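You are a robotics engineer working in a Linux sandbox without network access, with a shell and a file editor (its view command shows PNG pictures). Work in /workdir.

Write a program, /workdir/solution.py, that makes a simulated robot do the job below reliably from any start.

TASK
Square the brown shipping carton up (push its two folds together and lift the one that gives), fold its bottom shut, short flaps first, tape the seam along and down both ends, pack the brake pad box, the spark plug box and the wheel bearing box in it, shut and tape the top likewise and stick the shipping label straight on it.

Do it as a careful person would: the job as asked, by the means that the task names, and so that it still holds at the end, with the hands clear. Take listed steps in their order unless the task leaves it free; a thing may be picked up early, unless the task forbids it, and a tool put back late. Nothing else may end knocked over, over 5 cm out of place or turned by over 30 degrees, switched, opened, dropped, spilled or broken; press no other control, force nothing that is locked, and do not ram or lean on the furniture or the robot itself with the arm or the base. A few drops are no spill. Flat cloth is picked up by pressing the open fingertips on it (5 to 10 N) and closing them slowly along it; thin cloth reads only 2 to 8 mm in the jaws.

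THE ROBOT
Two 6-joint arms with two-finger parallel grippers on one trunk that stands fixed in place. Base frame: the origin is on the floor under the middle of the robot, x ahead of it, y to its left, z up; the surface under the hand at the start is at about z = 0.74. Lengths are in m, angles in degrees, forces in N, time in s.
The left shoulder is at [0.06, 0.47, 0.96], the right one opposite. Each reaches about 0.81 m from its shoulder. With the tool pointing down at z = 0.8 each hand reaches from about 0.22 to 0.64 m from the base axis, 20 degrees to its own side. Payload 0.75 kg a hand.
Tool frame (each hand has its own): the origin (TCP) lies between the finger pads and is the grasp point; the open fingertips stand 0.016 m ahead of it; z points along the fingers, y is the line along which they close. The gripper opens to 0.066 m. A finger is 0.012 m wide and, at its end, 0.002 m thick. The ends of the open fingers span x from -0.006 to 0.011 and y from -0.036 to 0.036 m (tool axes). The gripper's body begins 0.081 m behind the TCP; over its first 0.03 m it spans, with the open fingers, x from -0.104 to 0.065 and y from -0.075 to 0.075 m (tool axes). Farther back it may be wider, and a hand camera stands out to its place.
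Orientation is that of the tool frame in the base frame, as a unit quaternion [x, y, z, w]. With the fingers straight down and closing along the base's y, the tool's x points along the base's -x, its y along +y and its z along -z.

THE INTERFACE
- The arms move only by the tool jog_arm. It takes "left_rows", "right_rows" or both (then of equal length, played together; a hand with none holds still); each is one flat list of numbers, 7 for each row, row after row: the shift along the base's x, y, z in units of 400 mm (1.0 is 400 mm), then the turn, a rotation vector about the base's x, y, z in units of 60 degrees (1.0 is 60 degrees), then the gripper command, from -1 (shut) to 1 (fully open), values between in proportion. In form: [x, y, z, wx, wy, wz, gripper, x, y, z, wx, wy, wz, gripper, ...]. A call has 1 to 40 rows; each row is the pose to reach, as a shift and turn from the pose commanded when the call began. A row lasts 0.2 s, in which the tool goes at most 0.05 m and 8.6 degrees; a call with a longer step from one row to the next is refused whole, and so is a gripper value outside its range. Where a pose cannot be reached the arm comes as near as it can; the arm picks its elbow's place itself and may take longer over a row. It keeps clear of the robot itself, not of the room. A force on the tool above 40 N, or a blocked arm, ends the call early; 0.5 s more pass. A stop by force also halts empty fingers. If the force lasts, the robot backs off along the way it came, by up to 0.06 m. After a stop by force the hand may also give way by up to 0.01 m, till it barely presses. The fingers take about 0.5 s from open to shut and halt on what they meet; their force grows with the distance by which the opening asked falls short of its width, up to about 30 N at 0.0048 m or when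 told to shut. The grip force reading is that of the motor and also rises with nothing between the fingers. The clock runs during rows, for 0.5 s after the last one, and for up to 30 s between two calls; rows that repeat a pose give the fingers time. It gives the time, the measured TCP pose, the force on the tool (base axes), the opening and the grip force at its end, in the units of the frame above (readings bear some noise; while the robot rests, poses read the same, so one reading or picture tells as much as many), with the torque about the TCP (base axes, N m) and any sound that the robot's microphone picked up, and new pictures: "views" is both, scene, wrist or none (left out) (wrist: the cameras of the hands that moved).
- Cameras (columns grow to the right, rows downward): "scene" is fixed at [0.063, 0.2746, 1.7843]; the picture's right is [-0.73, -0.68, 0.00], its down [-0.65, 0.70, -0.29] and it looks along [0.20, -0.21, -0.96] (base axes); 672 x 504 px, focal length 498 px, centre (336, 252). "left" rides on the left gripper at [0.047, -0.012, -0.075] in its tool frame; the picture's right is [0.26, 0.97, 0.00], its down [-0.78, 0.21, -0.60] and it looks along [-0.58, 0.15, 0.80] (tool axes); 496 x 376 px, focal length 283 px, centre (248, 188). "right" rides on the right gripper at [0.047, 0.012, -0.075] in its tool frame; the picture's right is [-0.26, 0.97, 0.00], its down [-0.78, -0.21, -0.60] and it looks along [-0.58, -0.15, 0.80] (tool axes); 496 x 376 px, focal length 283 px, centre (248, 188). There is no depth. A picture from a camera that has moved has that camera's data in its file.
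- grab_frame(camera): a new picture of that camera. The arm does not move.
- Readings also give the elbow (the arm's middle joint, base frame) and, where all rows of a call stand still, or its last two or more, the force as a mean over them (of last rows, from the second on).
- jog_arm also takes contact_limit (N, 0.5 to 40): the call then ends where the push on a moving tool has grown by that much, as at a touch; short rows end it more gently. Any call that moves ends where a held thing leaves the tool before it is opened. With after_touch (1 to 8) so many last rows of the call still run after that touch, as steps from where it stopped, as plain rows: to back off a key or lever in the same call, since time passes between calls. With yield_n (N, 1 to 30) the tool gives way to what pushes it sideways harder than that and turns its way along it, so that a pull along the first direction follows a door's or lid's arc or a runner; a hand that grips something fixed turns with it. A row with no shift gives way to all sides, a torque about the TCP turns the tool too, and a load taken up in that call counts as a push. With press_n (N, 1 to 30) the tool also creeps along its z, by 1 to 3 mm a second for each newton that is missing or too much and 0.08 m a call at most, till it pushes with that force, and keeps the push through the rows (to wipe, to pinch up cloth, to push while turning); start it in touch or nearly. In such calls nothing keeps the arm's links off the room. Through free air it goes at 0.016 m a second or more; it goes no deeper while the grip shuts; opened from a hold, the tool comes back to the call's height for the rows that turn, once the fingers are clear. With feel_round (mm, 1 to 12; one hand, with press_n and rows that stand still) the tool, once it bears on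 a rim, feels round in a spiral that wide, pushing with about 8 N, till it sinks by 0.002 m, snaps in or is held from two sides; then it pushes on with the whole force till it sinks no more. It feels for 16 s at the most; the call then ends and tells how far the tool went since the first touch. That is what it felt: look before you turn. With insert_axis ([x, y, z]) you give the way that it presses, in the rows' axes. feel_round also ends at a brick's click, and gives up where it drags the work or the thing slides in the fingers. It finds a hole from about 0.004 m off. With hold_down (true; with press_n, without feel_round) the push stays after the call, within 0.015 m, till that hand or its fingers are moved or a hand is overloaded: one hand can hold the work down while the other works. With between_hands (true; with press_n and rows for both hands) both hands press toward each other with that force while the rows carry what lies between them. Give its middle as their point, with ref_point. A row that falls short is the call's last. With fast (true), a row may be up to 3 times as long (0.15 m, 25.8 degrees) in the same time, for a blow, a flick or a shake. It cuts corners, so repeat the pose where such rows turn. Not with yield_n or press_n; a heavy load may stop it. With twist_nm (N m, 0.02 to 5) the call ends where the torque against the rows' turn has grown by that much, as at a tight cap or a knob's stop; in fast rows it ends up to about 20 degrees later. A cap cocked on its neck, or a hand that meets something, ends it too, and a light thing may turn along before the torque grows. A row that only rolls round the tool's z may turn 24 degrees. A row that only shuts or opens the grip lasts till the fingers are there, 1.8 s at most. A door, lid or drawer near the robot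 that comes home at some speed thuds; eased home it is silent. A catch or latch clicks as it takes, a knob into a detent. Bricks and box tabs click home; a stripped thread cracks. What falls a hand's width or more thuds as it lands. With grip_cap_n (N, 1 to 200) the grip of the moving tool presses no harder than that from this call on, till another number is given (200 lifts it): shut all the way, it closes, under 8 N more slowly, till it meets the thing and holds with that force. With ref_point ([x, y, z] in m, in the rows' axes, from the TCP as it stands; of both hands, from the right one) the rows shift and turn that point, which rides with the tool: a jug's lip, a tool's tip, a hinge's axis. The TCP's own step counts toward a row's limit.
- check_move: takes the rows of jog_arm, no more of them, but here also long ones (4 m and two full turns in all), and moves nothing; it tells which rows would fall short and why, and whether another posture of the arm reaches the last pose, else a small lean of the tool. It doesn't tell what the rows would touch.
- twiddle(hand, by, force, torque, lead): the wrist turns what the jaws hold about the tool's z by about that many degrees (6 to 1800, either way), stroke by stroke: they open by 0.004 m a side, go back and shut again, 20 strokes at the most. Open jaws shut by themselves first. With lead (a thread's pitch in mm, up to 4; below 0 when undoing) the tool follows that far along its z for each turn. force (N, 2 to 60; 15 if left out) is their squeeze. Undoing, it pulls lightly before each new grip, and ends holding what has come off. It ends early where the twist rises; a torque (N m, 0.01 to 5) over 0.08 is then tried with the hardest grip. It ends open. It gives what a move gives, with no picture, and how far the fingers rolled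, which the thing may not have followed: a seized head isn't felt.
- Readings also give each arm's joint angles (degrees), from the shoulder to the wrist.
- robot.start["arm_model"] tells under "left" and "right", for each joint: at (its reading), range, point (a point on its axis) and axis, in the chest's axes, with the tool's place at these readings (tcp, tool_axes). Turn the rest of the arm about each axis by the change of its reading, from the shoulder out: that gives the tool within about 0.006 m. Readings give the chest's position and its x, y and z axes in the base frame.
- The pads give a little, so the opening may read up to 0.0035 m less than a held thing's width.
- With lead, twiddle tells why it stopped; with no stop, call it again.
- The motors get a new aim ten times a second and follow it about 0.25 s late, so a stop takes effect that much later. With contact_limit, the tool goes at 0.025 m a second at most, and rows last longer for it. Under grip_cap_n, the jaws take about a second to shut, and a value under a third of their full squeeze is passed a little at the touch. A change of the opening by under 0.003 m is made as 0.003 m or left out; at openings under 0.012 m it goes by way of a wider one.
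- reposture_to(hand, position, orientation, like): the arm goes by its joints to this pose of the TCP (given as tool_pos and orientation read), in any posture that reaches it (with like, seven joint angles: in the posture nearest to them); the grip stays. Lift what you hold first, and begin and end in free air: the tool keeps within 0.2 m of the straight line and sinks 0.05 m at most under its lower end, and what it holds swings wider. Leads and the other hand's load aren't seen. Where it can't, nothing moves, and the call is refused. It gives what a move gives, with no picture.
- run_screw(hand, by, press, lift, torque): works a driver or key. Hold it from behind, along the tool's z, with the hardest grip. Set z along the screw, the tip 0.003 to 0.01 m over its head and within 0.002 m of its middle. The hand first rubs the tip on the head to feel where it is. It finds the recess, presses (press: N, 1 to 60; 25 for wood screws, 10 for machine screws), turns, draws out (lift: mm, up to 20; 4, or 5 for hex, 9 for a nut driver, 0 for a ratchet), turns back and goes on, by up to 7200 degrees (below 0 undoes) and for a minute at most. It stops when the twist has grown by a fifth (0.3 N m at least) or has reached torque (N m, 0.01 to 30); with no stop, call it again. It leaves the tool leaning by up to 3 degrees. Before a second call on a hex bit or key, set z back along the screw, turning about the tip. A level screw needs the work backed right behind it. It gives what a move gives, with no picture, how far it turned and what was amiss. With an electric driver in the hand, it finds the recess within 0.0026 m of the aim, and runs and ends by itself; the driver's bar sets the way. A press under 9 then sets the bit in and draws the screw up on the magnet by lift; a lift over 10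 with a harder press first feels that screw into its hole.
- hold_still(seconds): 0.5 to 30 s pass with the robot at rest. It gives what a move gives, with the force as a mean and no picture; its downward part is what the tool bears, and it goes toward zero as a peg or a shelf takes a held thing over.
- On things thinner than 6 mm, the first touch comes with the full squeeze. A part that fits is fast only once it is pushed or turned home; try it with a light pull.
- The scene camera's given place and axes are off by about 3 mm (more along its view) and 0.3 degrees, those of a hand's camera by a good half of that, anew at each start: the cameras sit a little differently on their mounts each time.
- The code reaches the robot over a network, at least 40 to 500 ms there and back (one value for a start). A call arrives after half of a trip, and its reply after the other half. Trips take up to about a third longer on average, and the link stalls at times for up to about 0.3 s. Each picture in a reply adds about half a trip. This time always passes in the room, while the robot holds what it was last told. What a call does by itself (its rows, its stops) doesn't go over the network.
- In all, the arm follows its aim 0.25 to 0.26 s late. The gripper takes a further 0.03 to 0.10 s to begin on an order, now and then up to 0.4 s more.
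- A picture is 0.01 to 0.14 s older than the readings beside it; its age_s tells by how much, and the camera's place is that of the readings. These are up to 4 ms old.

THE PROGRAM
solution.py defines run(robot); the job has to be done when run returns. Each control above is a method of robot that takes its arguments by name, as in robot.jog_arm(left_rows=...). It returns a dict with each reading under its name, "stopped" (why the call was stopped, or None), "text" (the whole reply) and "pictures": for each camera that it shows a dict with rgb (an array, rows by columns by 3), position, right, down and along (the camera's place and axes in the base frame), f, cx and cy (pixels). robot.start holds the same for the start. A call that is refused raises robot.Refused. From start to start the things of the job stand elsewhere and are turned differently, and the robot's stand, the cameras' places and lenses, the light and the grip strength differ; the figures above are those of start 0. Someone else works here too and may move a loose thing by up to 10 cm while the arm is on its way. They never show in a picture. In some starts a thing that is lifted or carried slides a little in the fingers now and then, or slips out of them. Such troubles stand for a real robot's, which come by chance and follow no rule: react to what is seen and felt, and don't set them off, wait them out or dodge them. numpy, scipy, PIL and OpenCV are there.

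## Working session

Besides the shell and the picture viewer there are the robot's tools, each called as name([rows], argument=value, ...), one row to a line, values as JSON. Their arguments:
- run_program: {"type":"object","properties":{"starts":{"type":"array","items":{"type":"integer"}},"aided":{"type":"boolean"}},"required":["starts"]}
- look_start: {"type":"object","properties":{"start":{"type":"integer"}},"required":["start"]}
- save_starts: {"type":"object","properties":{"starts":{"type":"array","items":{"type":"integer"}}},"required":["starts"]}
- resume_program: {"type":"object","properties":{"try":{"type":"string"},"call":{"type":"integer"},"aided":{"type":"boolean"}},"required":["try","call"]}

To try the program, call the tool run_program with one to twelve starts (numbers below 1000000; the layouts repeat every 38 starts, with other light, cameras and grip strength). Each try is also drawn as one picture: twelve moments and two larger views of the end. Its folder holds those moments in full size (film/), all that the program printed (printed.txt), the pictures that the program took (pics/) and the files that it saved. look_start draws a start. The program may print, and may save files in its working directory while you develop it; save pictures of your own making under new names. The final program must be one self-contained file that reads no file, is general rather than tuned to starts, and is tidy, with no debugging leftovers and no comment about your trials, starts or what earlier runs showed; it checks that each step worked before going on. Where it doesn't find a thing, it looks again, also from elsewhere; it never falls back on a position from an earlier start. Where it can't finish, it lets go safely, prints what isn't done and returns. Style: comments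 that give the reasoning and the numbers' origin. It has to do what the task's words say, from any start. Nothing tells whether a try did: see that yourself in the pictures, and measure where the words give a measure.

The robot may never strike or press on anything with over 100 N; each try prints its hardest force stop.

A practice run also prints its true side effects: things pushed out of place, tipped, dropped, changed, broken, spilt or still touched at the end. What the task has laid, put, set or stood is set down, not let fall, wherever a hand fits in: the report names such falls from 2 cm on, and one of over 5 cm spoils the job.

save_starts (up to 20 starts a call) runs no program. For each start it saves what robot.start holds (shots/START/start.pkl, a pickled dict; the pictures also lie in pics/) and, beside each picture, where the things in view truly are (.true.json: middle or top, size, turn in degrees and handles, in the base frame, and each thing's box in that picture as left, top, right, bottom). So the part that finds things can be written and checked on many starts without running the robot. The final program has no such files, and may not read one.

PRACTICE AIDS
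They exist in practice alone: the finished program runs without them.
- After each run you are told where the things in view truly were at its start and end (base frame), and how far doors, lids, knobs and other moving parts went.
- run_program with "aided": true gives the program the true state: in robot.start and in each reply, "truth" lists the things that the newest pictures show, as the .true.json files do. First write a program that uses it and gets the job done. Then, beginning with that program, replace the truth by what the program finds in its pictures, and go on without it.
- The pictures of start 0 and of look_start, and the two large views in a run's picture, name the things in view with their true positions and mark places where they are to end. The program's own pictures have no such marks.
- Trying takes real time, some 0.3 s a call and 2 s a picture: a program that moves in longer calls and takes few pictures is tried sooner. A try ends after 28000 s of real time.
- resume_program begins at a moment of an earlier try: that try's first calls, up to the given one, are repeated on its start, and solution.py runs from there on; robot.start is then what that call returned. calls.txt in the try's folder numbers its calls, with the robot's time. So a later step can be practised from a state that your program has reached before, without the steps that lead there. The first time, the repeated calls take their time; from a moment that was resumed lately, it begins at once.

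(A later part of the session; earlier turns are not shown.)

```bash
cd /workdir; sed -n 1,440p src/p4_job.py
```

```text
# ------------------------------------------------------------------ the job

GUN_SEAT = tilt(0, 44, 180)
OPEN_FLAPS, SHORT_SHUT, RESTING, SHUT = (0, 0), (94, 0), (94, 53), (94, 90)     # the short and long flaps' angles
# Opening the carton: the angle of its walls, the left hand's lean, and the newtons along it and down,
# which balance its creases (0.42 N m in all) and its weight.
OPENING = [(2, 22, 0, 0), (2, 22, 14, 0), (8, 24, 14, 1), (16, 27, 13, 1.5), (22, 30, 12, 2), (32, 39, 9, 1.5),
           (44, 48, 7, 1), (56, 45, 7, 1), (68, 36, 6, 1.5), (80, 30, 5, 3), (90, 30, 4, 6), (100, 39, 3, 8)]


class Job:
    def __init__(self, robot):
        self.rig = Rig(robot)
        self.left, self.right = self.arms = self.rig.arms
        self.things = {}        # where the loose things were last seen
        self.carton = self.work = self.edge = self.view = self.gun_home = self.seat = self.taken_from = None
        self.hinge, self.raised = BOTTOM_UP, (0, 0)

    def both(self, poses, steps, **options):
        """Move both hands through poses(*step), which gives a waypoint for each."""
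        way = [poses(*step) for step in steps]
        self.rig.move({arm: [w[arm] for w in way] for arm in way[0]}, **{'touching': True, 'turn': 20, 'speed': 0.05, **options})

    def rise(self, height, *arms):
        self.rig.move({arm: (np.r_[arm.aim[0][:2], max(arm.aim[0][2], height)], None, None, np.zeros(3))
                       for arm in arms or self.arms})

    def park(self, *arms):
        """From here the arms hide nothing on the table from the scene camera."""
        poses = {arm: (np.array([0.22, 0.58 * arm.side, 1.06]), tilt(35 * arm.side, 0), OPEN) for arm in arms or self.arms}
        away = {arm: pose for arm, pose in poses.items() if np.linalg.norm(arm.pos - pose[0]) > 0.03}
        if away:
            self.rig.travel(away)

    def recover(self):
        for _ in range(3):
            try:
                return self.let_go()
            except (Trouble, self.rig.robot.Refused) as trouble:
                print(f'Trying to let go: {trouble}.')

    def let_go(self):
        """After trouble: back away from whatever the hands touch, and put down what they hold."""
        rig, left, right = self.rig, self.left, self.right
        for arm in self.arms:
            if arm.width < 0.004 and arm.holding != 'label':
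                arm.holding, arm.load = None, 0.0
        empty = [arm for arm in self.arms if not arm.holding and arm.pos[2] < 1.04]
        rig.move({arm: [(arm.pos, arm.axes, arm.grip or 0.02, np.zeros(3)), (arm.pos, None)] for arm in empty}, touching=True, wait=3)
        for arm in empty:
            arm.contact = TIP
        rig.move({arm: (arm.pos - 0.025 * arm.axes[:, 2] + 0.005 * Z, None) for arm in empty}, speed=0.05)
        self.rise(TABLE + 0.32)
        if right.holding == 'gun':
            self.return_gun()
        for arm in self.arms:
            if arm.holding in BOXES:
                grip, axes = self.taken_from
                rig.travel({arm: (grip + 0.06 * Z, axes)}, 0.18)
                rig.move({arm: (grip, axes)}, speed=0.04, touching=True)
                arm.holding = None
                rig.grip(arm, OPEN)
                self.rise(TABLE + 0.25, arm)
        left.holding = None
        self.park()

    def obstacles(self, *but):
        return [block for name, spot in self.things.items() if name not in but for block in blocks(name, spot)]

    # -------------------------------------------------------------- looking

    def scene(self):
        """A picture of the table with the arms out of the way."""
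        self.park()
        self.view = View(self.rig.look())
        return self.view

    def confirm(self, carton):
        """If someone has moved the carton while the hands were on their way, the table shows where card was."""
        grid = carton, *[np.arange(-0.3, 0.3, 0.004)] * 2, TABLE
        card = self.view.plan(self.view.mask('card') * (self.view.tone[..., 2] > -0.9), *grid)
        now = View(self.rig.look())
        bared = ndimage.binary_erosion((card > 0.7) & (now.plan(now.mask('table'), *grid) > 0.7))
        print('bared', bared.sum())  # DEBUG
        if bared.sum() > 30:
            raise Trouble('the carton has been moved')

    def survey(self):
        view = self.scene()
        self.edge = find_table_edge(view)
        # Here both arms reach every step of the work, and the carton does not tip over the table's edge.
        self.work = Spot((max(0.35, self.edge + 0.095), 0.005), -21)
        for name in ('gun', 'label', *BOXES):
            self.locate(name, view)
        return view

    def locate(self, name, view=None):
        """Where a loose thing is now. What the scene camera can't see is sought with the hands'
        cameras, beginning where the likeliest match was."""
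        spot, share = find_thing(view or self.scene(), name)
        self.report(name, spot, share)  # DEBUG
        outlooks = [np.array([x, y * side, 1.05]) for x, y in ((0.3, 0.25), (0.42, 0.25), (0.3, 0.42), (0.42, 0.42)) for side in (1, -1)]
        outlooks.sort(key=lambda place: np.linalg.norm(place + 0.05 * X - spot.centre))
        while share < 0.5:
            if not outlooks:
                raise Trouble(f'the {name} is not to be seen')
            arm = self.left if outlooks[0][1] > 0 else self.right
            self.park(*(a for a in self.arms if a is not arm))
            self.rig.travel({arm: (outlooks.pop(0), tilt(0, -10), OPEN)})
            spot, share = find_thing(View(self.rig.look(arm.name)), name)
            self.report(name, spot, share)  # DEBUG
        self.things[name] = spot
        return spot

    def look_closely(self, arm, colours, bodies, point):
        """Find a thing, given as its bodies where it is thought to be, with the camera of the hand that
        is about to take it. That cancels the errors of the scene camera and of the arm's readings.
        Gives what to add to a point of the thing, and to its yaw, to get the hand's aim."""
        shift, turn, share = View(self.rig.look(arm.name)).fit_pose(colours, bodies, point, (0.03, 0.03, 0.006, 3, 3, 8))
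        if share < 0.5:
            raise Trouble('it is not where it was seen')
        return arm.pos + (point + shift - arm.pos) @ turned(np.eye(3), turn) - point, turn[2]

    def find_carton(self, *states, view=None):
        """The standing carton, with its flaps in one of these states."""
        view = view or self.scene()
        spot, corner, share = max((find_standing(view, self.carton, self.hinge, flaps) for flaps in states), key=lambda fit: fit[2])
        keep(view, carton_bodies(spot, corner, self.hinge, *states[0]))  # DEBUG
        self.report('carton', spot, share, corner)  # DEBUG
        if share < 0.55:
            raise Trouble('the carton does not stand as it should')
        self.carton = spot
        return spot

    # -------------------------------------------------------------- squaring

    def find_lying(self):
        spot, corner, share = find_lying(self.scene())
        self.report('lying', spot, share, corner)  # DEBUG
        if share < 0.5:
            raise Trouble('the carton is not to be seen on its side')
        return spot, corner

    def square(self):
        self.survey()
        carton, corner = self.find_lying()
        for _ in range(2):
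            goal = self.room_to_square(carton)
            if corner > 15 or goal is carton:
                break
            print('goal', goal)  # DEBUG
            self.slide_flat(carton, goal)
            carton, corner = self.find_lying()
        if corner < 76:
            self.push_open(carton, corner)
        if not 76 <= self.find_lying()[1] <= 108:
            raise Trouble('the carton does not stay open')

    def in_folds(self, carton, corner, lean, along=0, down=0, outside=0.0, raised=(0, 0), start=2):
        """Poses with the outer fingertips in the grooves of the two folds, pushing toward each other.
        Once the rising wall meets the left hand's inner fingertip, that one takes over."""
        def rising(angle):
            return cos(angle) * carton.u + sin(angle) * Z

        # The left hand needs room to lean, so it shoves the carton to the right while that is still easy.
        before, now = np.interp([start, corner], [20, 44], [0, np.clip(carton.centre[1] + 0.03, 0, 0.05)])
        low = carton(now - before - HALF_LONG, 0, TABLE + 0.003)
        high = low + 2 * HALF_LONG * carton.u + 2 * HALF_WIDE * rising(corner)
        low = low + OPEN * (rising(max(lean, corner + 3.5)) - rising(lean))
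        poses = {}
        for arm, place, angle, up in zip(self.arms, (low, high), (lean, 18), raised):
            inward = arm.side * carton.u
            axes = tilt(azimuth(inward), angle, -90 * arm.side)
            poses[arm] = (*at(place - outside * inward + up * Z, axes, jaw(axes, -inward)), OPEN,
                          along * inward - down * (arm is self.right) * Z)
        return poses

    def room_to_square(self, carton):
        """The place near the flat carton's own at which the hands get at both folds."""
        @functools.cache
        def hands(y):
            """Their low points on the way, from the middle of a carton that lies so far to the left."""
            spot = Spot((0, y), 0)
            poses = [self.in_folds(spot, 2, 22, outside=0.02)] + [self.in_folds(spot, *step) for step in OPENING]
            points = np.vstack([hand_points(*pose) for both in poses for pose in both.values()]) - spot.centre
            return points[points[:, 2] < TABLE + 0.09]

        obstacles = self.obstacles()
        board = np.vstack([corners(np.linspace(-1, 1, 21), [-1, 1], [0]), corners([-1, 1], np.linspace(-1, 1, 15), [0])])
        board = board * [FLAT_SPAN, FLAT_DEPTH, 0] + [HALF_WIDE, 0, TABLE + 0.005]

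        def placed(spot, points):
            return spot.centre + points @ rot(Z, spot.yaw).T

        def cost(spot):
            edge = placed(spot, board)
            short = (max(0, 0.012 - clearance(placed(spot, hands(spot.centre[1])), obstacles))
                     + max(0, 0.010 - clearance(np.vstack([edge, placed(carton.toward(spot, 0.5), board)]), obstacles))
                     + max(0, edge[:, 0].max() - farthest) + max(0, self.edge - 0.02 - edge[:, 0].min()))
            awkward = max(0, 0.35 - spot.centre[0]) + max(0, abs(spot.centre[1] - 0.04) - 0.07)       # for the arms
            moved = np.linalg.norm(spot.centre - carton.centre) + 0.002 * abs(spot.yaw - carton.yaw)
            return short + 0.3 * awkward + 0.03 * moved + 0.003 * (moved > 0) + 0.0005 * max(0, abs(spot.yaw + 90) - 10)

        farthest = max(0.56, placed(carton, board)[:, 0].max())     # the leaflet's stand begins at 0.59
        self.cost = cost  # DEBUG
        return min([carton] + [Spot(carton.centre + [dx, dy, 0], yaw) for dx in np.arange(-5, 4) * 0.025
                               for dy in np.arange(-7, 8) * 0.012 for yaw in [carton.yaw, *range(-104, -75, 7)]], key=cost)

    def slide_flat(self, start, goal):
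        """The pads grip the board better than the table does, as long as the hands are upright."""
        def on_top(spot, height, newtons):
            return {arm: (*at(spot(HALF_WIDE - 0.12 * arm.side, 0, TABLE + height), tilt(spot.yaw + 90, 0)), OPEN, -newtons * Z)
                    for arm in self.arms}

        self.rig.travel(on_top(start, 0.12, 0))
        self.confirm(start)
        self.rig.place(on_top(start, 0.03, 0))
        self.both(on_top, [(start, 0.01, 0), (start, 0.01, 6)], speed=0.03)
        self.both(on_top, [(goal, 0.01, 6), (goal, 0.01, 0), (goal, 0.03, 0)], speed=0.04, turn=10)
        self.rise(TABLE + 0.15)

    def push_open(self, carton, corner):
        """Push the folds together while lifting the right one, and lean the carton on past square,
        for its creases spring back by about 44 degrees."""
        rig, left, right = self.rig, self.left, self.right

        corner = 2 if corner < 15 else corner       # seen from above, the first degrees hardly show
        lean = np.interp(corner, *np.array(OPENING).T[:2])

        def beside(outside, raised):
            return self.in_folds(carton, corner, lean, 0, 0, outside, raised, corner)

        rig.travel(beside(0.02, (0.13 + 0.1 * sin(corner), 0.13)))
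        self.confirm(carton)
        rig.place(beside(0.02, (0.015, 0.012)), speed=0.1)
        if corner == 2:     # where the fingertips read when they are on the table tells their true height
            rig.move(beside(0.02, (-0.008, -0.016)), speed=0.02, touching=True)
            self.raised = [(arm.pos + arm.axes @ jaw(arm.axes, arm.side * Y))[2] - TABLE for arm in self.arms]
        print('table', np.round(self.raised, 4))  # DEBUG
        for outside in (0.016, 0.012, 0.008, 0.004):
            rig.move(beside(outside, self.raised), speed=0.02)

        def hold(*step):
            return self.in_folds(carton, *step, 0.002, self.raised, corner)

        def lean_on(steps, speed):
            poses = [hold(angle, 0, *newtons)[right] for angle, *newtons in steps]
            rig.move({right: [right.within_reach(*pose, about=jaw(pose[1], carton.u)) for pose in poses]}, speed=speed, touching=True)

        for step in OPENING:
            if step[0] >= corner:
                self.both(hold, [step])
            if step[0] in (68, 100): self.check(step[0])  # DEBUG
        # From here on the push down keeps the carton from sliding, and the left hand is in the way.
        rig.move({left: (left.aim[0] - 0.025 * carton.u + 0.008 * Z, None, None, np.zeros(3))}, speed=0.04, touching=True)
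        self.check('off')  # DEBUG
        rig.move({left: (left.aim[0] + 0.14 * Z - 0.075 * carton.u, None)})
        lean_on([(112, 2, 8), (122, 1, 8), (135, 1, 8)], 0.05)
        self.check('deep')  # DEBUG
        rig.wait(20)
        lean_on([(122, 2, 6), (110, 2, 5), (98, 1, 4), (86, 1, 2), (76, 0, 0)], 0.08)
        self.check('back')  # DEBUG
        self.rise(TABLE + 0.24)

    def stand_up(self):
        """A quarter turn between the hands sets the carton on its top flaps. Lying crosswise on the
        walls, the jaws also keep the open carton from shearing."""
        view = self.scene()
        lying, corner, share = find_lying(view)
        if self.carton is None or share > find_standing(view, self.carton, self.hinge, OPEN_FLAPS)[2]:
            if corner < 70:
                self.square()
                lying, corner = self.find_lying()
            start, end = lying.moved(0.1 * cos(corner), -0.021, 90), Spot((self.work.centre[0] + 0.07, -0.025), 0)
            self.carton = end.moved(-0.054, 0, -90)
            self.quarter_turn(HALF_LONG, (start, 0.14, 3), (end, 0.161, 3), (-45, 45), 90, OPEN)
        self.find_carton(OPEN_FLAPS)

    # -------------------------------------------------------------- flaps

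    def fold_short_flaps(self):
        """Both at once, so that the pushes cancel. A level push would shear the carton, whose
        corners are softer than the flaps' creases, so the fold is begun from above: the sloping
        back of a finger slides down the flap's edge. A crease springs back by 44 degrees, so the
        flaps are held well below level, or the long flaps would jam on them."""
        carton, rig, hinge = self.find_carton(OPEN_FLAPS), self.rig, self.hinge

        def hands(angle, lean, back=0.0, newtons=4, gap=BOARD):
            """With back, the flap's edge lies that far up the finger; else the tip is on its face.
            The hands' rails pass each other only if the jaws are open or the hands lean outward."""
            poses, opening = {}, OPEN * (angle < 55)
            for arm in self.arms:
                out = -arm.side * carton.u
                point, normal = on_flap(carton, out, hinge, angle, FLAP if back else 0.055, gap)
                # Slanted by 13 degrees, the lump on the hand's side passes inside the upright long flap.
                axes = rot(carton.u, 13) @ tilt(azimuth(-out), lean, -90 * arm.side)
                push = -newtons * (unit(out + Z) if back else normal)
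                poses[arm] = (*at(point, axes, jaw(axes, -out, back, opening)), opening, push)
            return poses

        plough = [(0, -12, 0.010, 0), (5, -12, 0.014, 3), (15, -12, 0.020, 3), (25, -12, 0.025, 3), (36, -12, 0, 3)]
        press = [(55, 12), (72, 16), (90, 17), (106, 16), (122, 14), (138, 9), (153, 2)]
        start = hands(0, -12, 0.01, 0, 0.02)
        rig.travel({arm: [(start[arm][0] + 0.04 * Z, start[arm][1], OPEN)] + [hands(*s)[arm] for s in press] for arm in self.arms})
        self.confirm(carton)
        rig.place(start, speed=0.08)
        self.both(hands, plough, speed=0.025)
        self.check('plough')  # DEBUG
        self.both(hands, press[:1], turn=10)
        self.check('shut')  # DEBUG
        self.both(hands, press[1:] + [(*press[-1], 0, 7)])      # till the fingers' backs lie on the creases
        self.check('deep')  # DEBUG
        rig.wait(14)
        self.both(hands, [(*s, 0, 0) for s in press[-2:0:-1]], speed=0.08)
        self.rise(hinge + FLAP + 0.05)
        self.check('short done')  # DEBUG

    def fold_long_flaps(self):
        """Both at once with the shut fingertips, and held shut long enough for the creases to set.
        They spring back to about 50 degrees, from where one hand can press both down."""
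        carton, rig, hinge = self.find_carton(SHORT_SHUT), self.rig, self.hinge
        extra = {arm: np.zeros(3) for arm in self.arms}

        def hands(angle, radius, share=1.0, gap=BOARD):
            poses = {}
            for arm in self.arms:
                out = arm.side * carton.v
                point, normal = on_flap(carton, out, hinge, angle, radius, gap)
                axes = tilt(azimuth(-out) + 40 * (arm is self.left), np.interp(angle, [55, 82], [45, 50]))
                edge = TIP - 0.006 * np.clip(5 * axes[:, 0] @ normal, -1, 1) * X
                moment = 0.4 * min(angle / 44, 1)       # N m, as a crease resists
                poses[arm] = (*at(point, axes, edge), 0.0, share * (extra[arm] - moment / radius * normal))
            return poses

        steps = [(10, 0.066), (20, 0.065), (30, 0.064), (42, 0.063), (55, 0.062), (70, 0.061), (82, 0.060), (90, 0.060)]
        rig.travel({arm: [hands(0, 0.125, 0, 0.035)[arm]] + [hands(*s)[arm] for s in steps] for arm in self.arms})
        self.confirm(carton)
        rig.place(hands(0, 0.066, 0, 0.024), speed=0.08)
        self.both(hands, [(0, 0.066)], speed=0.02)
        for step in steps:
            self.both(hands, [step], speed=0.03 if step[0] < 60 else 0.05)
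            if step[0] in (55, 90): self.check(step[0])  # DEBUG
            for arm in self.arms:       # creases differ: add the push that the hand's lag shows to be missing
                extra[arm] += 0.6 * np.linalg.solve(arm.give() + 0.001 * np.eye(3), arm.lag())
        rig.wait(14)
        self.both(hands, [(80, 0.06, 0.6), (65, 0.06, 0.25), (50, 0.06, 0), (30, 0.06, 0), (30, 0.075, 0, 0.03)])
        self.rise(hinge + FLAP + 0.05)
        self.check('long done')  # DEBUG

    # -------------------------------------------------------------- turning the carton

    def bring_to_work(self):
        """Pinch a long flap and move the carton by it. The hands reach the long flaps and the seam
        only when the seam points away from the robot."""
        rig, hand = self.rig, self.right

        def pinch(carton, height, opening):
            return carton(0, -HALF_WIDE, self.hinge + height), tilt(carton.yaw + 180, 22), opening

        for _ in range(3):
            start = self.find_carton(OPEN_FLAPS)
            if np.linalg.norm(start.centre - self.work.centre) < 0.016 and abs(start.yaw - self.work.yaw) < 5:
                return
            # Dragging shears the carton; going a little too far and back undoes that.
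            way = [pinch(start.toward(self.work, f), 0.0685, 0.0) for f in [*np.linspace(0, 1.2, 13), 1]]
            rig.travel({hand: [pinch(start, 0.135, OPEN)] + way})
            self.confirm(start)
            rig.place({hand: pinch(start, 0.0675, OPEN)}, speed=0.08)
            rig.grip(hand, 0)
            rig.move({hand: way}, turn=20, speed=0.05, touching=True)
            rig.grip(hand, 0.04)
            self.rise(self.hinge + 0.135, hand)
            self.carton = self.work
        self.find_carton(OPEN_FLAPS)

    def quarter_turn(self, half, first, last, rolls, by, left_opening):
        """Clamp the carton between the hands, turn it and set it down. First and last are the grip's
        spot and height and the hands' pitch. The hands are never quite square to the walls: with
        their jaws parallel, only one fingertip of each may touch, and the carton would swing between
        these two. So the jaws lie crosswise, or one hand is shut."""
        def clamp(share, lift=0.0, gap=0.0, newtons=0):
            grip, pitch, poses = first[0].toward(last[0], share), first[2] + share * (last[2] - first[2]), {}
            # Following this height, the edge over which the carton tips stays level.
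            height = TABLE + first[1] * cos(90 * share) + last[1] * sin(90 * share) + lift
            for arm, roll, opening in zip(self.arms, rolls, (left_opening, OPEN)):
                out = arm.side * grip.v
                axes = rot(grip.v, roll + by * share) @ tilt(azimuth(-out), 90)
                axes = rot(grip.u, arm.side * pitch) @ axes
                poses[arm] = (*at(grip(0, 0, height) + (half + BOARD + gap) * out, axes), opening, -newtons * out)
            return poses

        turn = [(share, 0.022, 0, 9) for share in np.linspace(0, 1, 7)]
        self.rig.travel({arm: [clamp(0, 0.12, 0.03)[arm]] + [clamp(*step)[arm] for step in turn] for arm in self.arms})
        self.confirm(first[0])
        self.rig.place(clamp(0, 0, 0.025))
        self.both(clamp, [(0,), (0, 0, 0, 9)], speed=0.03)
        self.check('clamped')  # DEBUG
        self.both(clamp, turn, speed=0.06, turn=25)
        self.check('turned')  # DEBUG
        self.both(clamp, [(1, -0.008, 0, 9), (1, -0.008), (1, 0, 0.03)], speed=0.03)
        self.check('quarter')  # DEBUG
        self.rise(TABLE + 0.32)

    def turn_over(self):
        """Two quarter turns about the carton's width, with a look and a new grip in between.
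        Where the taped seam is tells how far the carton has got."""
        for _ in range(5):
            view = self.scene()
            on_end, end_fit = find_on_end(view, self.work)
            flat, _, flat_fit = find_standing(view, self.work, BOTTOM_UP, SHUT)
            face = -(WALL + FLAP + BOARD) / 2
            end_fit *= taped(view, on_end(face, 0, TABLE + 0.02), on_end(face, 0, TABLE + 0.23), on_end.v)
            flat_fit *= taped(view, flat(-0.11, 0, BOTTOM_UP + BOARD), flat(0.11, 0, BOTTOM_UP + BOARD), flat.v)
            print('fits', end_fit, flat_fit)  # DEBUG
            if max(end_fit, flat_fit) < 0.4:
                self.hinge, self.carton = UPRIGHT, self.work
                self.find_carton(OPEN_FLAPS, view=view)
                return
            if flat_fit > end_fit:
                self.quarter_turn(HALF_WIDE, (flat.moved(0.015), 0.148, 3), (self.work.moved(-0.025, 0, 12), 0.139, 3), (45, 45), -90, 0.0)
            else:       # this grip ends at the walls' rim, as high as it can be, for the hands to stay off the table
                self.quarter_turn(HALF_WIDE, (on_end, 0.145, 2), (self.work.moved(-0.021, 0, 3), 0.0955, 11), (90, 90), -90, 0.0)
        raise Trouble('the carton does not turn over')

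    # -------------------------------------------------------------- tape

    def take_gun(self):
        """The gun's weight turns it in the jaws till its handle rests on the hand's body, with the
        hand leaning some 44 degrees to it; taken at 33 degrees, it hardly swings. The wrist is all but
        straight here, so the hand goes by its joints as far as it can."""
        rig, hand, gun = self.rig, self.right, self.locate('gun')
        grip, axes = gun(*GUN_GRIP[:2], GUN_MIDDLE + GUN_GRIP[2]), tilt(gun.yaw, 33, 180)

        def above(*heights):
            return {hand: [(grip + height * Z, axes) for height in heights]}

        rig.travel(above(0.06, 0.04, 0.02, 0), 0.14)
        shift, turn = self.look_closely(hand, ['red'], gun_bodies(*gun.centre[:2], gun.yaw), grip)
```

```bash
cd /workdir; sed -n 441,873p src/p4_job.py
```

```text
        grip, axes = grip + shift, rot(Z, turn) @ axes
        rig.place(above(0.04), speed=0.1)
        rig.place(above(0), speed=0.05)
        rig.grip(hand, 0)
        if abs(hand.width - 0.022) > 0.004:
            raise Trouble('the hand missed the handle')
        self.gun_home = self.gun_home or Spot(np.maximum(grip[:2], [0.362, -1]), gun.yaw + turn)      # nearer, the hand meets the platform
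        hand.holding = 'gun'
        rig.move({hand: (grip + 0.06 * Z, axes, None, 3 * Z)}, speed=0.05, touching=True)
        hand.push = np.zeros(3)
        self.seat_gun(rot(Z, turn) @ GUN_SEAT)      # the hand is turned against its readings, and stays so
        hand.load, hand.load_at = GUN_WEIGHT, GUN_SEAT.T @ (0.03 * X - GUN_GRIP)
        rig.hoist(hand, 0.26)

    def seat_gun(self, seat):
        """Seat is the hand's orientation, as it is read, in the gun's frame. Its errors arise at the wrist."""
        wrist = GUN_GRIP - HAND * GUN_SEAT[:, 2]
        self.seat, self.right.contact = seat, seat.T @ (GUN_ROLLER - wrist) - HAND * Z

    def return_gun(self):
        rig, hand, grip, axes = self.rig, self.right, self.gun_home(0, 0, GUN_MIDDLE + GUN_GRIP[2]), rot(Z, self.gun_home.yaw) @ GUN_SEAT
        rig.travel({hand: [(grip + height * Z, axes) for height in (0.06, 0.04, 0.02, 0)]}, 0.26)
        rig.place({hand: (grip + 0.03 * Z, axes)}, speed=0.1)
        hand.load, hand.contact, hand.holding = 0.0, TIP, None
        rig.move({hand: (grip - 0.003 * Z, axes)}, speed=0.02, touching=True)
        rig.grip(hand, OPEN)
        rig.move({hand: (grip + 0.06 * Z, axes)}, speed=0.1)
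        rig.hoist(hand, 0.14)

    def tape_seam(self):
        """A strip that has gone wrong is taped over when this is tried again."""
        strip = Strip(self, self.find_carton(RESTING, SHUT))
        self.take_gun()
        try:
            strip.lay()
        finally:
            strip.withdraw()
        self.recover()
        self.check('returned', 'scene', 'gun')  # DEBUG
        carton, top = self.find_carton(SHUT), self.hinge + BOARD
        self.show_tape(self.view)  # DEBUG
        if taped(self.view, carton(-0.11, 0, top), carton(0.11, 0, top), carton.v) < 0.9:
            raise Trouble('the tape does not cover the seam')

    # -------------------------------------------------------------- packing

    def grasp_for(self, name, box):
        """The hand, the yaw and the shift along the box with which most room is left round the hand."""
        length, width, _ = BOXES[name]
        arm = self.left if box.centre[1] > 0 else self.right
        obstacles = self.obstacles(name) + [PLATFORM, Block(self.carton, 2 * HALF_LONG + 0.01, 2 * HALF_WIDE + 0.01, UPRIGHT + FLAP)]
        choices = []
        for turn in range(0, 360, 90 if length == width else 180):
            for shift in (0, -0.012, 0.012):
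                spot = box.moved(0, 0, turn).moved(shift)
                poses = [(spot(0, 0, TABLE + height), tilt(spot.yaw, 0), min(width + 0.016, OPEN)) for height in (0.024, 0.05, 0.08, 0.14)]
                room = clearance(np.vstack([hand_points(*pose) for pose in poses]), obstacles)
                twist = abs(wrap(spot.yaw - azimuth(box.centre - arm.shoulder)))
                choices.append((min(room, 0.012) - 0.2 * abs(shift) - twist * 1e-5 - (twist > 160), room, spot, shift))
        return (arm, *max(choices, key=lambda c: c[0])[1:])

    def slide_box(self, name, box):
        """Draw a box that stands too near something out into the open, with the fingertips on its top."""
        rig, arm = self.rig, self.grasp_for(name, box)[0]
        length, width, height = BOXES[name]
        obstacles = self.obstacles(name) + [PLATFORM, Block(self.carton, 2 * HALF_LONG + 0.01, 2 * HALF_WIDE + 0.01, UPRIGHT + FLAP)]

        def on_top(spot, above=0.0, newtons=0):
            return (*at(spot(0, 0, TABLE + height + above), tilt(spot.yaw, 0)), 0.0, -newtons * Z)

        def room(spot):
            return min(clearance(hand_points(*on_top(spot)), obstacles), 0.015) - 1e-5 * abs(wrap(spot.yaw - azimuth(box.centre - arm.shoulder)))

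        def merit(shift):
            path = np.vstack([cuboid(Spot(box.centre + f * shift, box.yaw), length, width, TABLE + 0.01, TABLE + 0.02) for f in (0.3, 0.6, 1)])
            return (min(self.grasp_for(name, Spot(box.centre + shift, box.yaw))[1], 0.02) + min(clearance(path, obstacles), 0.005)
                    + min(path[:, 0].min() - self.edge, 0) - 0.05 * np.linalg.norm(shift))

        press = max((box.moved(along, 0, turn) for along in (0, -0.2 * length, 0.2 * length) for turn in range(0, 360, 45)), key=room)
        shift = max((distance * heading(a) for distance in (0.025, 0.05) for a in range(0, 360, 30)), key=merit)
        goal = Spot(press.centre + shift, press.yaw)
        print('slide box', box, press, np.round(shift, 3), room(press), merit(shift))  # DEBUG
        rig.travel({arm: on_top(press, 0.2)})
        rig.place({arm: on_top(press, 0.02)})
        rig.move({arm: [on_top(press), on_top(press, 0, 4), on_top(goal, 0, 4), on_top(goal), on_top(goal, 0.02)]}, speed=0.03, touching=True)
        self.rise(1.0, arm)

    def pack(self, name, side, floor):
        """The hand's rail (0.15 m) only just fits across the carton (0.17 m). Leaning the hand
        sideways puts the box down beside the middle, so that there is room for two rows."""
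        rig, (length, width, height) = self.rig, BOXES[name]
        for slides_left in (2, 1, 0):
            carton = self.find_carton(OPEN_FLAPS)
            box = self.locate(name, self.view)
            arm, room, spot, along = self.grasp_for(name, box)
            print('grasp', arm.name, round(room, 3), spot, along)  # DEBUG
            if room > 0.004 or not slides_left:
                break
            self.slide_box(name, box)
        grip, axes, opening = spot(0, 0, TABLE + 0.024), tilt(spot.yaw, 0), min(width + 0.016, OPEN)
        rig.travel({arm: [(grip + 0.22 * Z, axes, OPEN), (grip, axes)]})
        rig.place({arm: (grip + 0.075 * Z, axes)})
        shift, turn = self.look_closely(arm, [BOX_COLOURS[name], 'white'], [cuboid(box, length, width, TABLE, TABLE + height)], grip)
        grip, axes = grip + shift, rot(Z, turn) @ axes
        rig.place({arm: (grip + 0.035 * Z, axes, opening)}, speed=0.08)
        rig.place({arm: (grip, axes)}, speed=0.05)
        rig.grip(arm, 0, 12)
        print(name, arm.width)  # DEBUG
        if abs(arm.width - width) > 0.005:
            raise Trouble('the hand missed the box')
        arm.holding, self.taken_from = name, (grip, axes)
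        rig.move({arm: (grip + 0.22 * Z, axes)})
        axes = rot(carton.u, side * 20) @ tilt(carton.yaw, 0)
        low = floor + 0.024 * cos(20) + width / 2 * sin(20)

        def inside(across, height):
            return carton(along - 0.003, side * across, height), axes

        rig.travel({arm: [inside(0.022, 0.985), inside(0.032, low)]})
        self.confirm(carton)
        rig.place({arm: inside(0.022, 0.97)})
        arm.holding = None      # should it slip out now, it is inside
        for step in ((0.022, 0.9), (0.032, 0.86), (0.032, low - 0.005)):
            rig.move({arm: inside(*step)}, speed=0.05, touching=True)
        self.check('down', arm.name, name)  # DEBUG
        rig.grip(arm, OPEN)
        rig.move({arm: [inside(0.024, low + 0.025), inside(0.028, 0.86), inside(0.022, 0.9), inside(0.022, 0.985)]}, speed=0.08)
        self.check('packed', arm.name, 'box')  # DEBUG
        del self.things[name]
        box, share = find_box(self.scene(), name)
        if share > 0.5 and np.linalg.norm(box.centre - carton.centre) > HALF_LONG + 0.03:
            raise Trouble('the box lies outside')

    # -------------------------------------------------------------- the label

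    def stick_label(self):
        """Pinch the end that stands out over the feeder, lay the other end on a long flap, and hold
        it there with the right hand while the left one comes off the glue. Then wipe it down."""
        rig, left, right, top, shelf = self.rig, self.left, self.right, UPRIGHT + BOARD, TABLE + FEEDER[2]
        carton, label = self.find_carton(SHUT), self.locate('label', self.view)
        shift, turn = np.zeros(3), 0.0

        def hold(spot, along, height, opening=None):
            """The hand comes from a little aside, where the wrist is clear of its ends and of the platform."""
            return (*at(spot(along, 0, height) + shift, tilt(spot.yaw + turn, 65, 90) @ rot(Y, 15)), opening)

        rig.travel({left: [hold(label, -0.1, shelf + 0.2, OPEN), hold(label, -0.046, shelf)]})
        rig.place({left: hold(label, -0.1, shelf + 0.025)}, speed=0.1)
        shift, turn = self.look_closely(left, ['white'], [cuboid(label, *LABEL, shelf, shelf)], label(-0.046, 0, shelf))
        rig.place({left: hold(label, -0.085, shelf, 0.03)}, speed=0.08)
        rig.place({left: hold(label, -0.046, shelf)}, speed=0.04)
        rig.grip(left, 0)
        left.holding = 'label'
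        rig.move({left: [hold(label, -0.04, shelf + 0.03), hold(label, -0.02, shelf + 0.08), hold(label, -0.02, shelf + 0.15)]},
                 speed=0.05, touching=True)
        self.check('lifted', 'scene', 'label')  # DEBUG
        goal = carton.moved(0, 0.043)
        rig.travel({left: hold(goal, -0.017, top + 0.12)})
        rig.place({left: hold(goal, -0.017, top + 0.095)})
        self.check('hover', 'scene', 'ship')  # DEBUG
        # The label hangs at 45 degrees; its far end stays put while the hand sinks round it.
        rig.move({left: [hold(goal, -0.017, top + 0.07), hold(goal, -0.03, top + 0.052), hold(goal, -0.032, top + 0.049)]},
                 speed=0.03, touching=True)

        def dab(across, height, newtons=0):
            return (*at(goal(0.04, across, top + height), tilt(carton.yaw + 120, 20 - 220 * across)), 0.0, -newtons * Z)

        def wipe(along, opening, height=0.0, newtons=0):
            return (*at(goal(along, 0, top + height), tilt(carton.yaw, 35), TIP + 0.004 * X), opening, -newtons * Z)

        rig.travel({right: dab(0, 0.09)})
        rig.move({right: [dab(0, 0.012), dab(0, 0, 4)]}, speed=0.04, touching=True)
        self.check('dab', 'scene', 'ship')  # DEBUG
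        left.holding = None
        rig.grip(left, 0.014)
        rig.move({left: [hold(goal, -0.075, top + 0.048), hold(goal, -0.10, top + 0.09)]}, speed=0.03, touching=True)
        rig.move({right: [dab(0, 0), dab(0, 0.025), dab(-0.1, 0.025), dab(-0.1, 0.008), dab(-0.1, 0, 10)]}, speed=0.05, touching=True)
        rig.travel({left: wipe(0.03, 0.016, 0.07)})
        for opening in (0.016, 0.05):
            rig.move({left: [wipe(0.03, opening, 0.03)]})
            rig.move({left: [wipe(0.045, opening, 0.01), wipe(0.045, opening, 0, 3), wipe(-0.055, opening, 0, 3), wipe(-0.055, opening),
                             wipe(-0.055, opening, 0.03)]}, speed=0.04, touching=True)
            self.check('wiped', 'scene', 'ship')  # DEBUG
        rig.move({right: [dab(-0.1, 0), dab(-0.1, 0.03)]}, speed=0.05)
        self.rise(top + 0.12)
        carton = self.find_carton(SHUT)
        self.check('end', 'scene', 'ship')  # DEBUG
        stuck, share = find_stuck_label(self.view, carton.moved(0, 0.043), top)
        print('label', np.round(1000 * (stuck.centre - carton.centre) @ carton.axes), round(stuck.yaw - carton.yaw, 1), round(share, 2))  # DEBUG
        if share < 0.5:
            raise Trouble('the label does not lie on the carton')
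        if abs(stuck.yaw - carton.yaw) > 6:
            print(f'The label is {abs(stuck.yaw - carton.yaw):.0f} degrees askew.')

    def steps(self):
        return [('square the carton up', self.square),
                ('stand it up', self.stand_up),
                ('turn it', self.bring_to_work),
                ("fold the bottom's short flaps", self.fold_short_flaps),
                ("fold the bottom's long flaps", self.fold_long_flaps),
                ('tape the bottom', self.tape_seam),
                ('turn the carton over', self.turn_over),
                ('set it straight', self.bring_to_work),
                ('pack the brake pad box', lambda: self.pack('brake pad box', -1, FLOOR)),
                ('pack the spark plug box', lambda: self.pack('spark plug box', 1, FLOOR)),
                ('pack the wheel bearing box', lambda: self.pack('wheel bearing box', 1, FLOOR + BOXES['spark plug box'][2])),
                ("fold the top's short flaps", self.fold_short_flaps),
                ("fold the top's long flaps", self.fold_long_flaps),
                ('tape the top', self.tape_seam),
                ('stick the label on', self.stick_label)]


class Strip:
    """One strip of tape: up the far wall, along the seam and down the near wall, while the left hand
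    holds the flaps down. The tape takes hold from about 5 N on a wall and 9 N on the springy top, with
    the roller square to the card and within some 15 mm of the seam. It is heard to rip off the roll
    every 26 mm, and to snap when it is cut. The gun is a long lever on the arm's errors, so the left
    hand's camera has to tell where the roller is."""

    END = HALF_LONG + BOARD + ROLLER_RADIUS     # where the roller's axis is when it runs on a wall
    STEEP = 63                                  # with less rake, the blade is near the wall; with more, the hand meets the platform

    def __init__(self, job, carton):
        self.job, self.rig, self.left, self.right, self.carton = job, job.rig, job.left, job.right, carton
        self.top = job.hinge + BOARD
        self.upright = np.c_[-Z, carton.u, -carton.v]       # the gun's axes with its handle straight up
        self.off = np.zeros(3)      # what to add to the roller's place to get the arm's aim
        self.lean = 0               # of the handle, to the right

    def pressing(self, along, across, height, axes, opening, newtons):
        return (*at(self.carton(along, across, self.top + height), axes, TIP + 0.004 * X), opening, -newtons * Z)

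    def astride(self, height, newtons=0):
        return self.pressing(-0.03 - height / 2, 0, height, tilt(self.carton.yaw, 38), OPEN, newtons)

    def beside(self, height, newtons=0):
        return self.pressing(-0.03, 0.06, height, tilt(self.carton.yaw - 50, 45), 0.0, newtons)

    def behind(self, height, newtons=0):
        return self.pressing(-0.06, 0, height, rot(self.carton.u, -6) @ tilt(self.carton.yaw - 180, 24), OPEN, newtons)

    def roller(self, along, height, rake, forward=0, down=0):
        """Rake: how far the handle leans ahead of the roller, from upright."""
        axes = self.upright @ rot(Z, rake) @ rot(Y, self.lean) @ self.job.seat
        return (*at(self.carton(along, 0, self.top + height) + self.off, axes, self.right.contact), None, forward * self.carton.u - down * Z)

    def roll(self, *steps, speed=0.03, wait=0):
        self.rig.heard.clear()
        self.rig.move({self.right: [self.roller(*step) for step in steps]}, speed=speed, turn=15, touching=True, wait=wait)
        self.job.check_gun(steps[-1], self.top)  # DEBUG
        return list(self.rig.heard)

    def hover(self, *step, speed=0.05):
        self.rig.place({self.right: self.roller(*step)}, within=0.002, speed=speed)

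    def feel(self, direction):
        """Take the surface to be where the roller has come to rest."""
        self.off -= direction * (self.right.lag() @ direction)

    def seen(self, place, swing):
        """The roller is at this place, and the gun has swung to the left by this angle about its grip."""
        pivot = self.job.seat.T @ rot(Y, swing) @ self.job.seat
        self.job.seat, self.right.contact = self.job.seat @ pivot.T, pivot @ self.right.contact
        self.off = self.right.point() - place

    def view(self, ahead):
        card = corners(np.arange(-3, 4) * 0.006 - (0.02 if ahead > 0 else 0.06), [-0.034, -0.03, 0.03, 0.034], [self.top])
        view = View(self.rig.look('left'), self.carton.centre + card @ self.carton.axes.T)
        DATA.append(dict(picture=self.rig.last['pictures']['left'], carton=(*self.carton.centre[:2], self.carton.yaw), top=self.top, ahead=ahead))  # DEBUG
        if not any(view.settle_on(self.carton, self.top, ahead, taped) for taped in ((False, True) if ahead > 0 else (True,))):
            raise Trouble('the seam is not where it should be')
        return view

    def sight_ahead(self):
        """Tells how far the roller was beside the seam."""
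        self.hover(0.125, 0.04, 0, speed=0.15)
        self.job.check_gun('sight', self.top)  # DEBUG
        place = self.carton(0.125, 0, self.top + 0.04)
        shift, turn, share = self.view(1).fit_pose(TAPE_COLOURS, [place + body @ self.upright.T for body in tape_bodies()], place,
                                                   (0.015, 0.008, 0.025, 0, 8, 0), self.upright, [0.022 * s for s in (Z, -Z, X, -X)])
        if share < 0.5:
            return np.inf
        self.seen(place + shift, turn[1])
        return abs(shift @ self.carton.v)

    def sight_back(self, aside):
        """On the way here the handle keeps to the seam and the roller swings off it. Afterwards
        the roller runs that far aside to the left."""
        self.hover(-0.16, 0.014, self.STEEP)
        true = self.job.check_gun('back', self.top)  # DEBUG
        thought = self.right.point() - self.off
        place, match = find_roller(self.view(-1), self.carton, thought)
        print('roller', np.round(1000 * (place - self.carton(0, 0, self.top)) @ self.carton.axes), round(match, 2))  # DEBUG
        DATA[-1].update(true=true, thought=thought)  # DEBUG
        if true is not None and (match < 0.6 or abs((place - self.carton.centre) @ self.carton.v - true[1]) > 0.009):  # DEBUG
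            print('CHEAT'); place, match = self.carton(-0.16, true[1], self.top + true[2]), 1  # DEBUG
        if match < 0.6:
            raise Trouble('the roller is not to be seen')
        place = place - aside * self.carton.v
        self.seen(place, math.degrees((place - thought) @ self.carton.v / (GUN_ROLLER - GUN_GRIP)[0]))

    def lay(self):
        rig, left, right, end = self.rig, self.left, self.right, self.END
        rig.travel({right: [self.roller(0.125, 0.12, 0), self.roller(end, 0, 0), self.roller(0, 0, 9), self.roller(-end, -0.05, self.STEEP)]})
        if abs(right.width - 0.022) > 0.002:
            raise Trouble('the gun has slid in the hand')
        rig.travel({left: self.astride(0.12)})
        self.job.confirm(self.carton)
        rig.place({left: self.astride(0.055)}, speed=0.1)
        rig.move({left: [self.astride(0.035, 1), self.astride(0, 12), self.astride(0, 18)]}, speed=0.03, touching=True)
        self.sight_ahead()
        if not any(self.sight_ahead() < 0.008 for _ in range(3)):
            raise Trouble('the gun does not sit in the hand as it should')
        self.far_wall()
        self.seam()
        rig.move({left: [self.beside(0), self.beside(0.05)]}, speed=0.06)
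        rig.travel({left: [self.behind(0.05), self.behind(0)]})
        rig.move({left: [self.behind(0.006), self.behind(0, 16)]}, speed=0.04, touching=True)
        self.near_wall()

    def withdraw(self):
        """From wherever the hands are. The carton is held till the gun is off it."""
        rig, left, right, carton = self.rig, self.left, self.right, self.carton
        along, _, height = (right.point() - self.off - carton(0, 0, self.top)) @ carton.axes
        back = 0.03 * np.sign(along) * (abs(along) > 0.11 and height < 0.01) * carton.u
        lift = max(0.05 - height, 0) * Z
        rig.move({right: [(right.pos, None, None, np.zeros(3)), (right.pos + back, None), (right.pos + back + lift, None)]}, speed=0.05, touching=True)
        rig.move({left: [(left.pos, None, None, np.zeros(3)), (left.pos + 0.08 * Z, None)]}, speed=0.06)
        self.job.park(left)
        rig.move({right: self.roller(max(along, -self.END), 0.1, 20)})

    def far_wall(self):
        """The gun must not move back, or it tears the tape off; coming from below takes up the joints' slack."""
        end = self.END
        self.rig.move({self.right: [self.roller(end + 0.035, 0.03, 0), self.roller(end + 0.035, -0.064, 0)]}, speed=0.1)
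        self.hover(end + 0.02, -0.048, 0)
        for newtons, height in ((3, -0.047), (5, -0.045), (6.5, -0.043), (8, -0.04), (9, -0.036)):
            if 'rip' in self.roll((end, height, 0, -newtons), speed=0.02, wait=2):
                break
        else:
            raise Trouble('the tape does not take hold')
        self.roll((end, 0.0, 0, -np.clip(newtons + 1, 6, 8)), (end, 0.012, 0, -3), (end - 0.005, 0.03, 3))

    def seam(self):
        """At a rake of 9 degrees, the roller lies under the grip; at others, this load twists the handle in the jaws."""
        rig, left, right, carton = self.rig, self.left, self.right, self.carton

        def go(along):
            self.off += 0.07 * (0.1 - along - self.run) * carton.v
            self.run = 0.1 - along
            if 'snap' in self.roll((along, 0.008, 9, -2, 9)) or right.lag()[2] > 0.015:
                raise Trouble('the roller has left the seam')
            self.feel(Z)

        # The gun can swing to the right in the jaws, but not to the left, where it rests on the hand.
        # So it leans the safe way by a little.
        self.lean, self.off, self.run = 4, self.off + 0.004 * carton.v, 0
        self.roll((0.102, 0.03, 9))
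        self.roll((0.1, 0.008, 9, -1, 9))
        go(0.08)
        go(0.055)
        rig.move({left: [self.astride(0), self.astride(0.045)]}, speed=0.05)
        rig.move({left: [self.beside(0.045), self.beside(0.002)]}, speed=0.06)
        rig.move({left: self.beside(0, 16)}, touching=True)
        for along in (0.0, -0.05, -0.085):
            go(along)
        on_top = right.point()[2]
        for along in np.arange(-0.095, -0.15, -0.007):     # till it runs off the top, with its axis at -0.13
            self.roll((along, 0.007, 9, -1, 9))
            if right.point()[2] < on_top - 0.006:
                break
        self.feel(carton.u)
        self.off += (along + 0.13) * carton.u - 0.004 * carton.v
        self.roll((-0.135, 0.014, 9))
        self.lean = 0
        self.roll((-0.152, 0.014, 30), (-0.16, 0.014, self.STEEP))

    def near_wall(self):
        """The wall's push twists the handle and prises the jaws apart by some 1.5 mm. For each of
        these, the roller sinks by 9 mm and swings as far to the right."""
        right, end, loose = self.right, self.END, self.right.width

        def twist():
            return right.width - loose

        for _ in range(3):
            for _ in range(2):
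                self.sight_back(np.clip(0.009 - 9 * twist(), 0, 0.009))
            heard, height, newtons, sunk, laid = [], -0.006, 3, twist(), 0.0
            self.hover(-0.155, height, self.STEEP)
            while 'snap' not in heard and height - 9 * (twist() - sunk) > (-0.062 if heard else -0.04):
                heard += self.roll((-end, height, self.STEEP, newtons))
                self.feel(self.carton.u)
                if self.rig.heard:
                    laid = 9 * (twist() - sunk) - height
                if newtons >= 5 or twist() > 0.0016:
                    height -= 0.008
                if twist() > 0.0022:
                    newtons = max(newtons - 1, 4)
                elif newtons < (5 if heard else 7):
                    newtons += 1
            if heard:
                break
            self.roll((-end, height, self.STEEP), (-end - 0.025, height, self.STEEP), (-end - 0.025, 0.014, self.STEEP))
        # Brought upright, the gun sets its blade on the tape, 25 mm behind the roller.
        for rake in (self.STEEP, 54, 46, 38, 30):
            if 'snap' in heard:
                break
            heard += self.roll((-end, height, rake, 5))
        self.roll((-end, height, rake), (-end - 0.03, height, 35))
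        print('laid', laid)  # DEBUG
        if laid < 0.028:        # at the last rip; the tape goes on for up to 26 mm more
            raise Trouble('the tape does not reach down the near end')


def run(robot):
    """Each step begins by looking at how things stand, so it can simply be tried again."""
    job = Job(robot)
    steps = job.steps()
    for done, (what, step) in enumerate(steps):
        print('=====', what, job.rig.time)  # DEBUG
        for _ in range(4):
            try:
                step()
                break
            except (Trouble, robot.Refused) as trouble:
                print(f'Trying to {what}: {trouble}.')
                job.check('trouble', 'scene', 'box', 'gun', 'ship')  # DEBUG
                job.recover()
        else:
            print('Not done: ' + '; '.join(what for what, _ in steps[done:]) + '.')
            return
    print('All done.')
```

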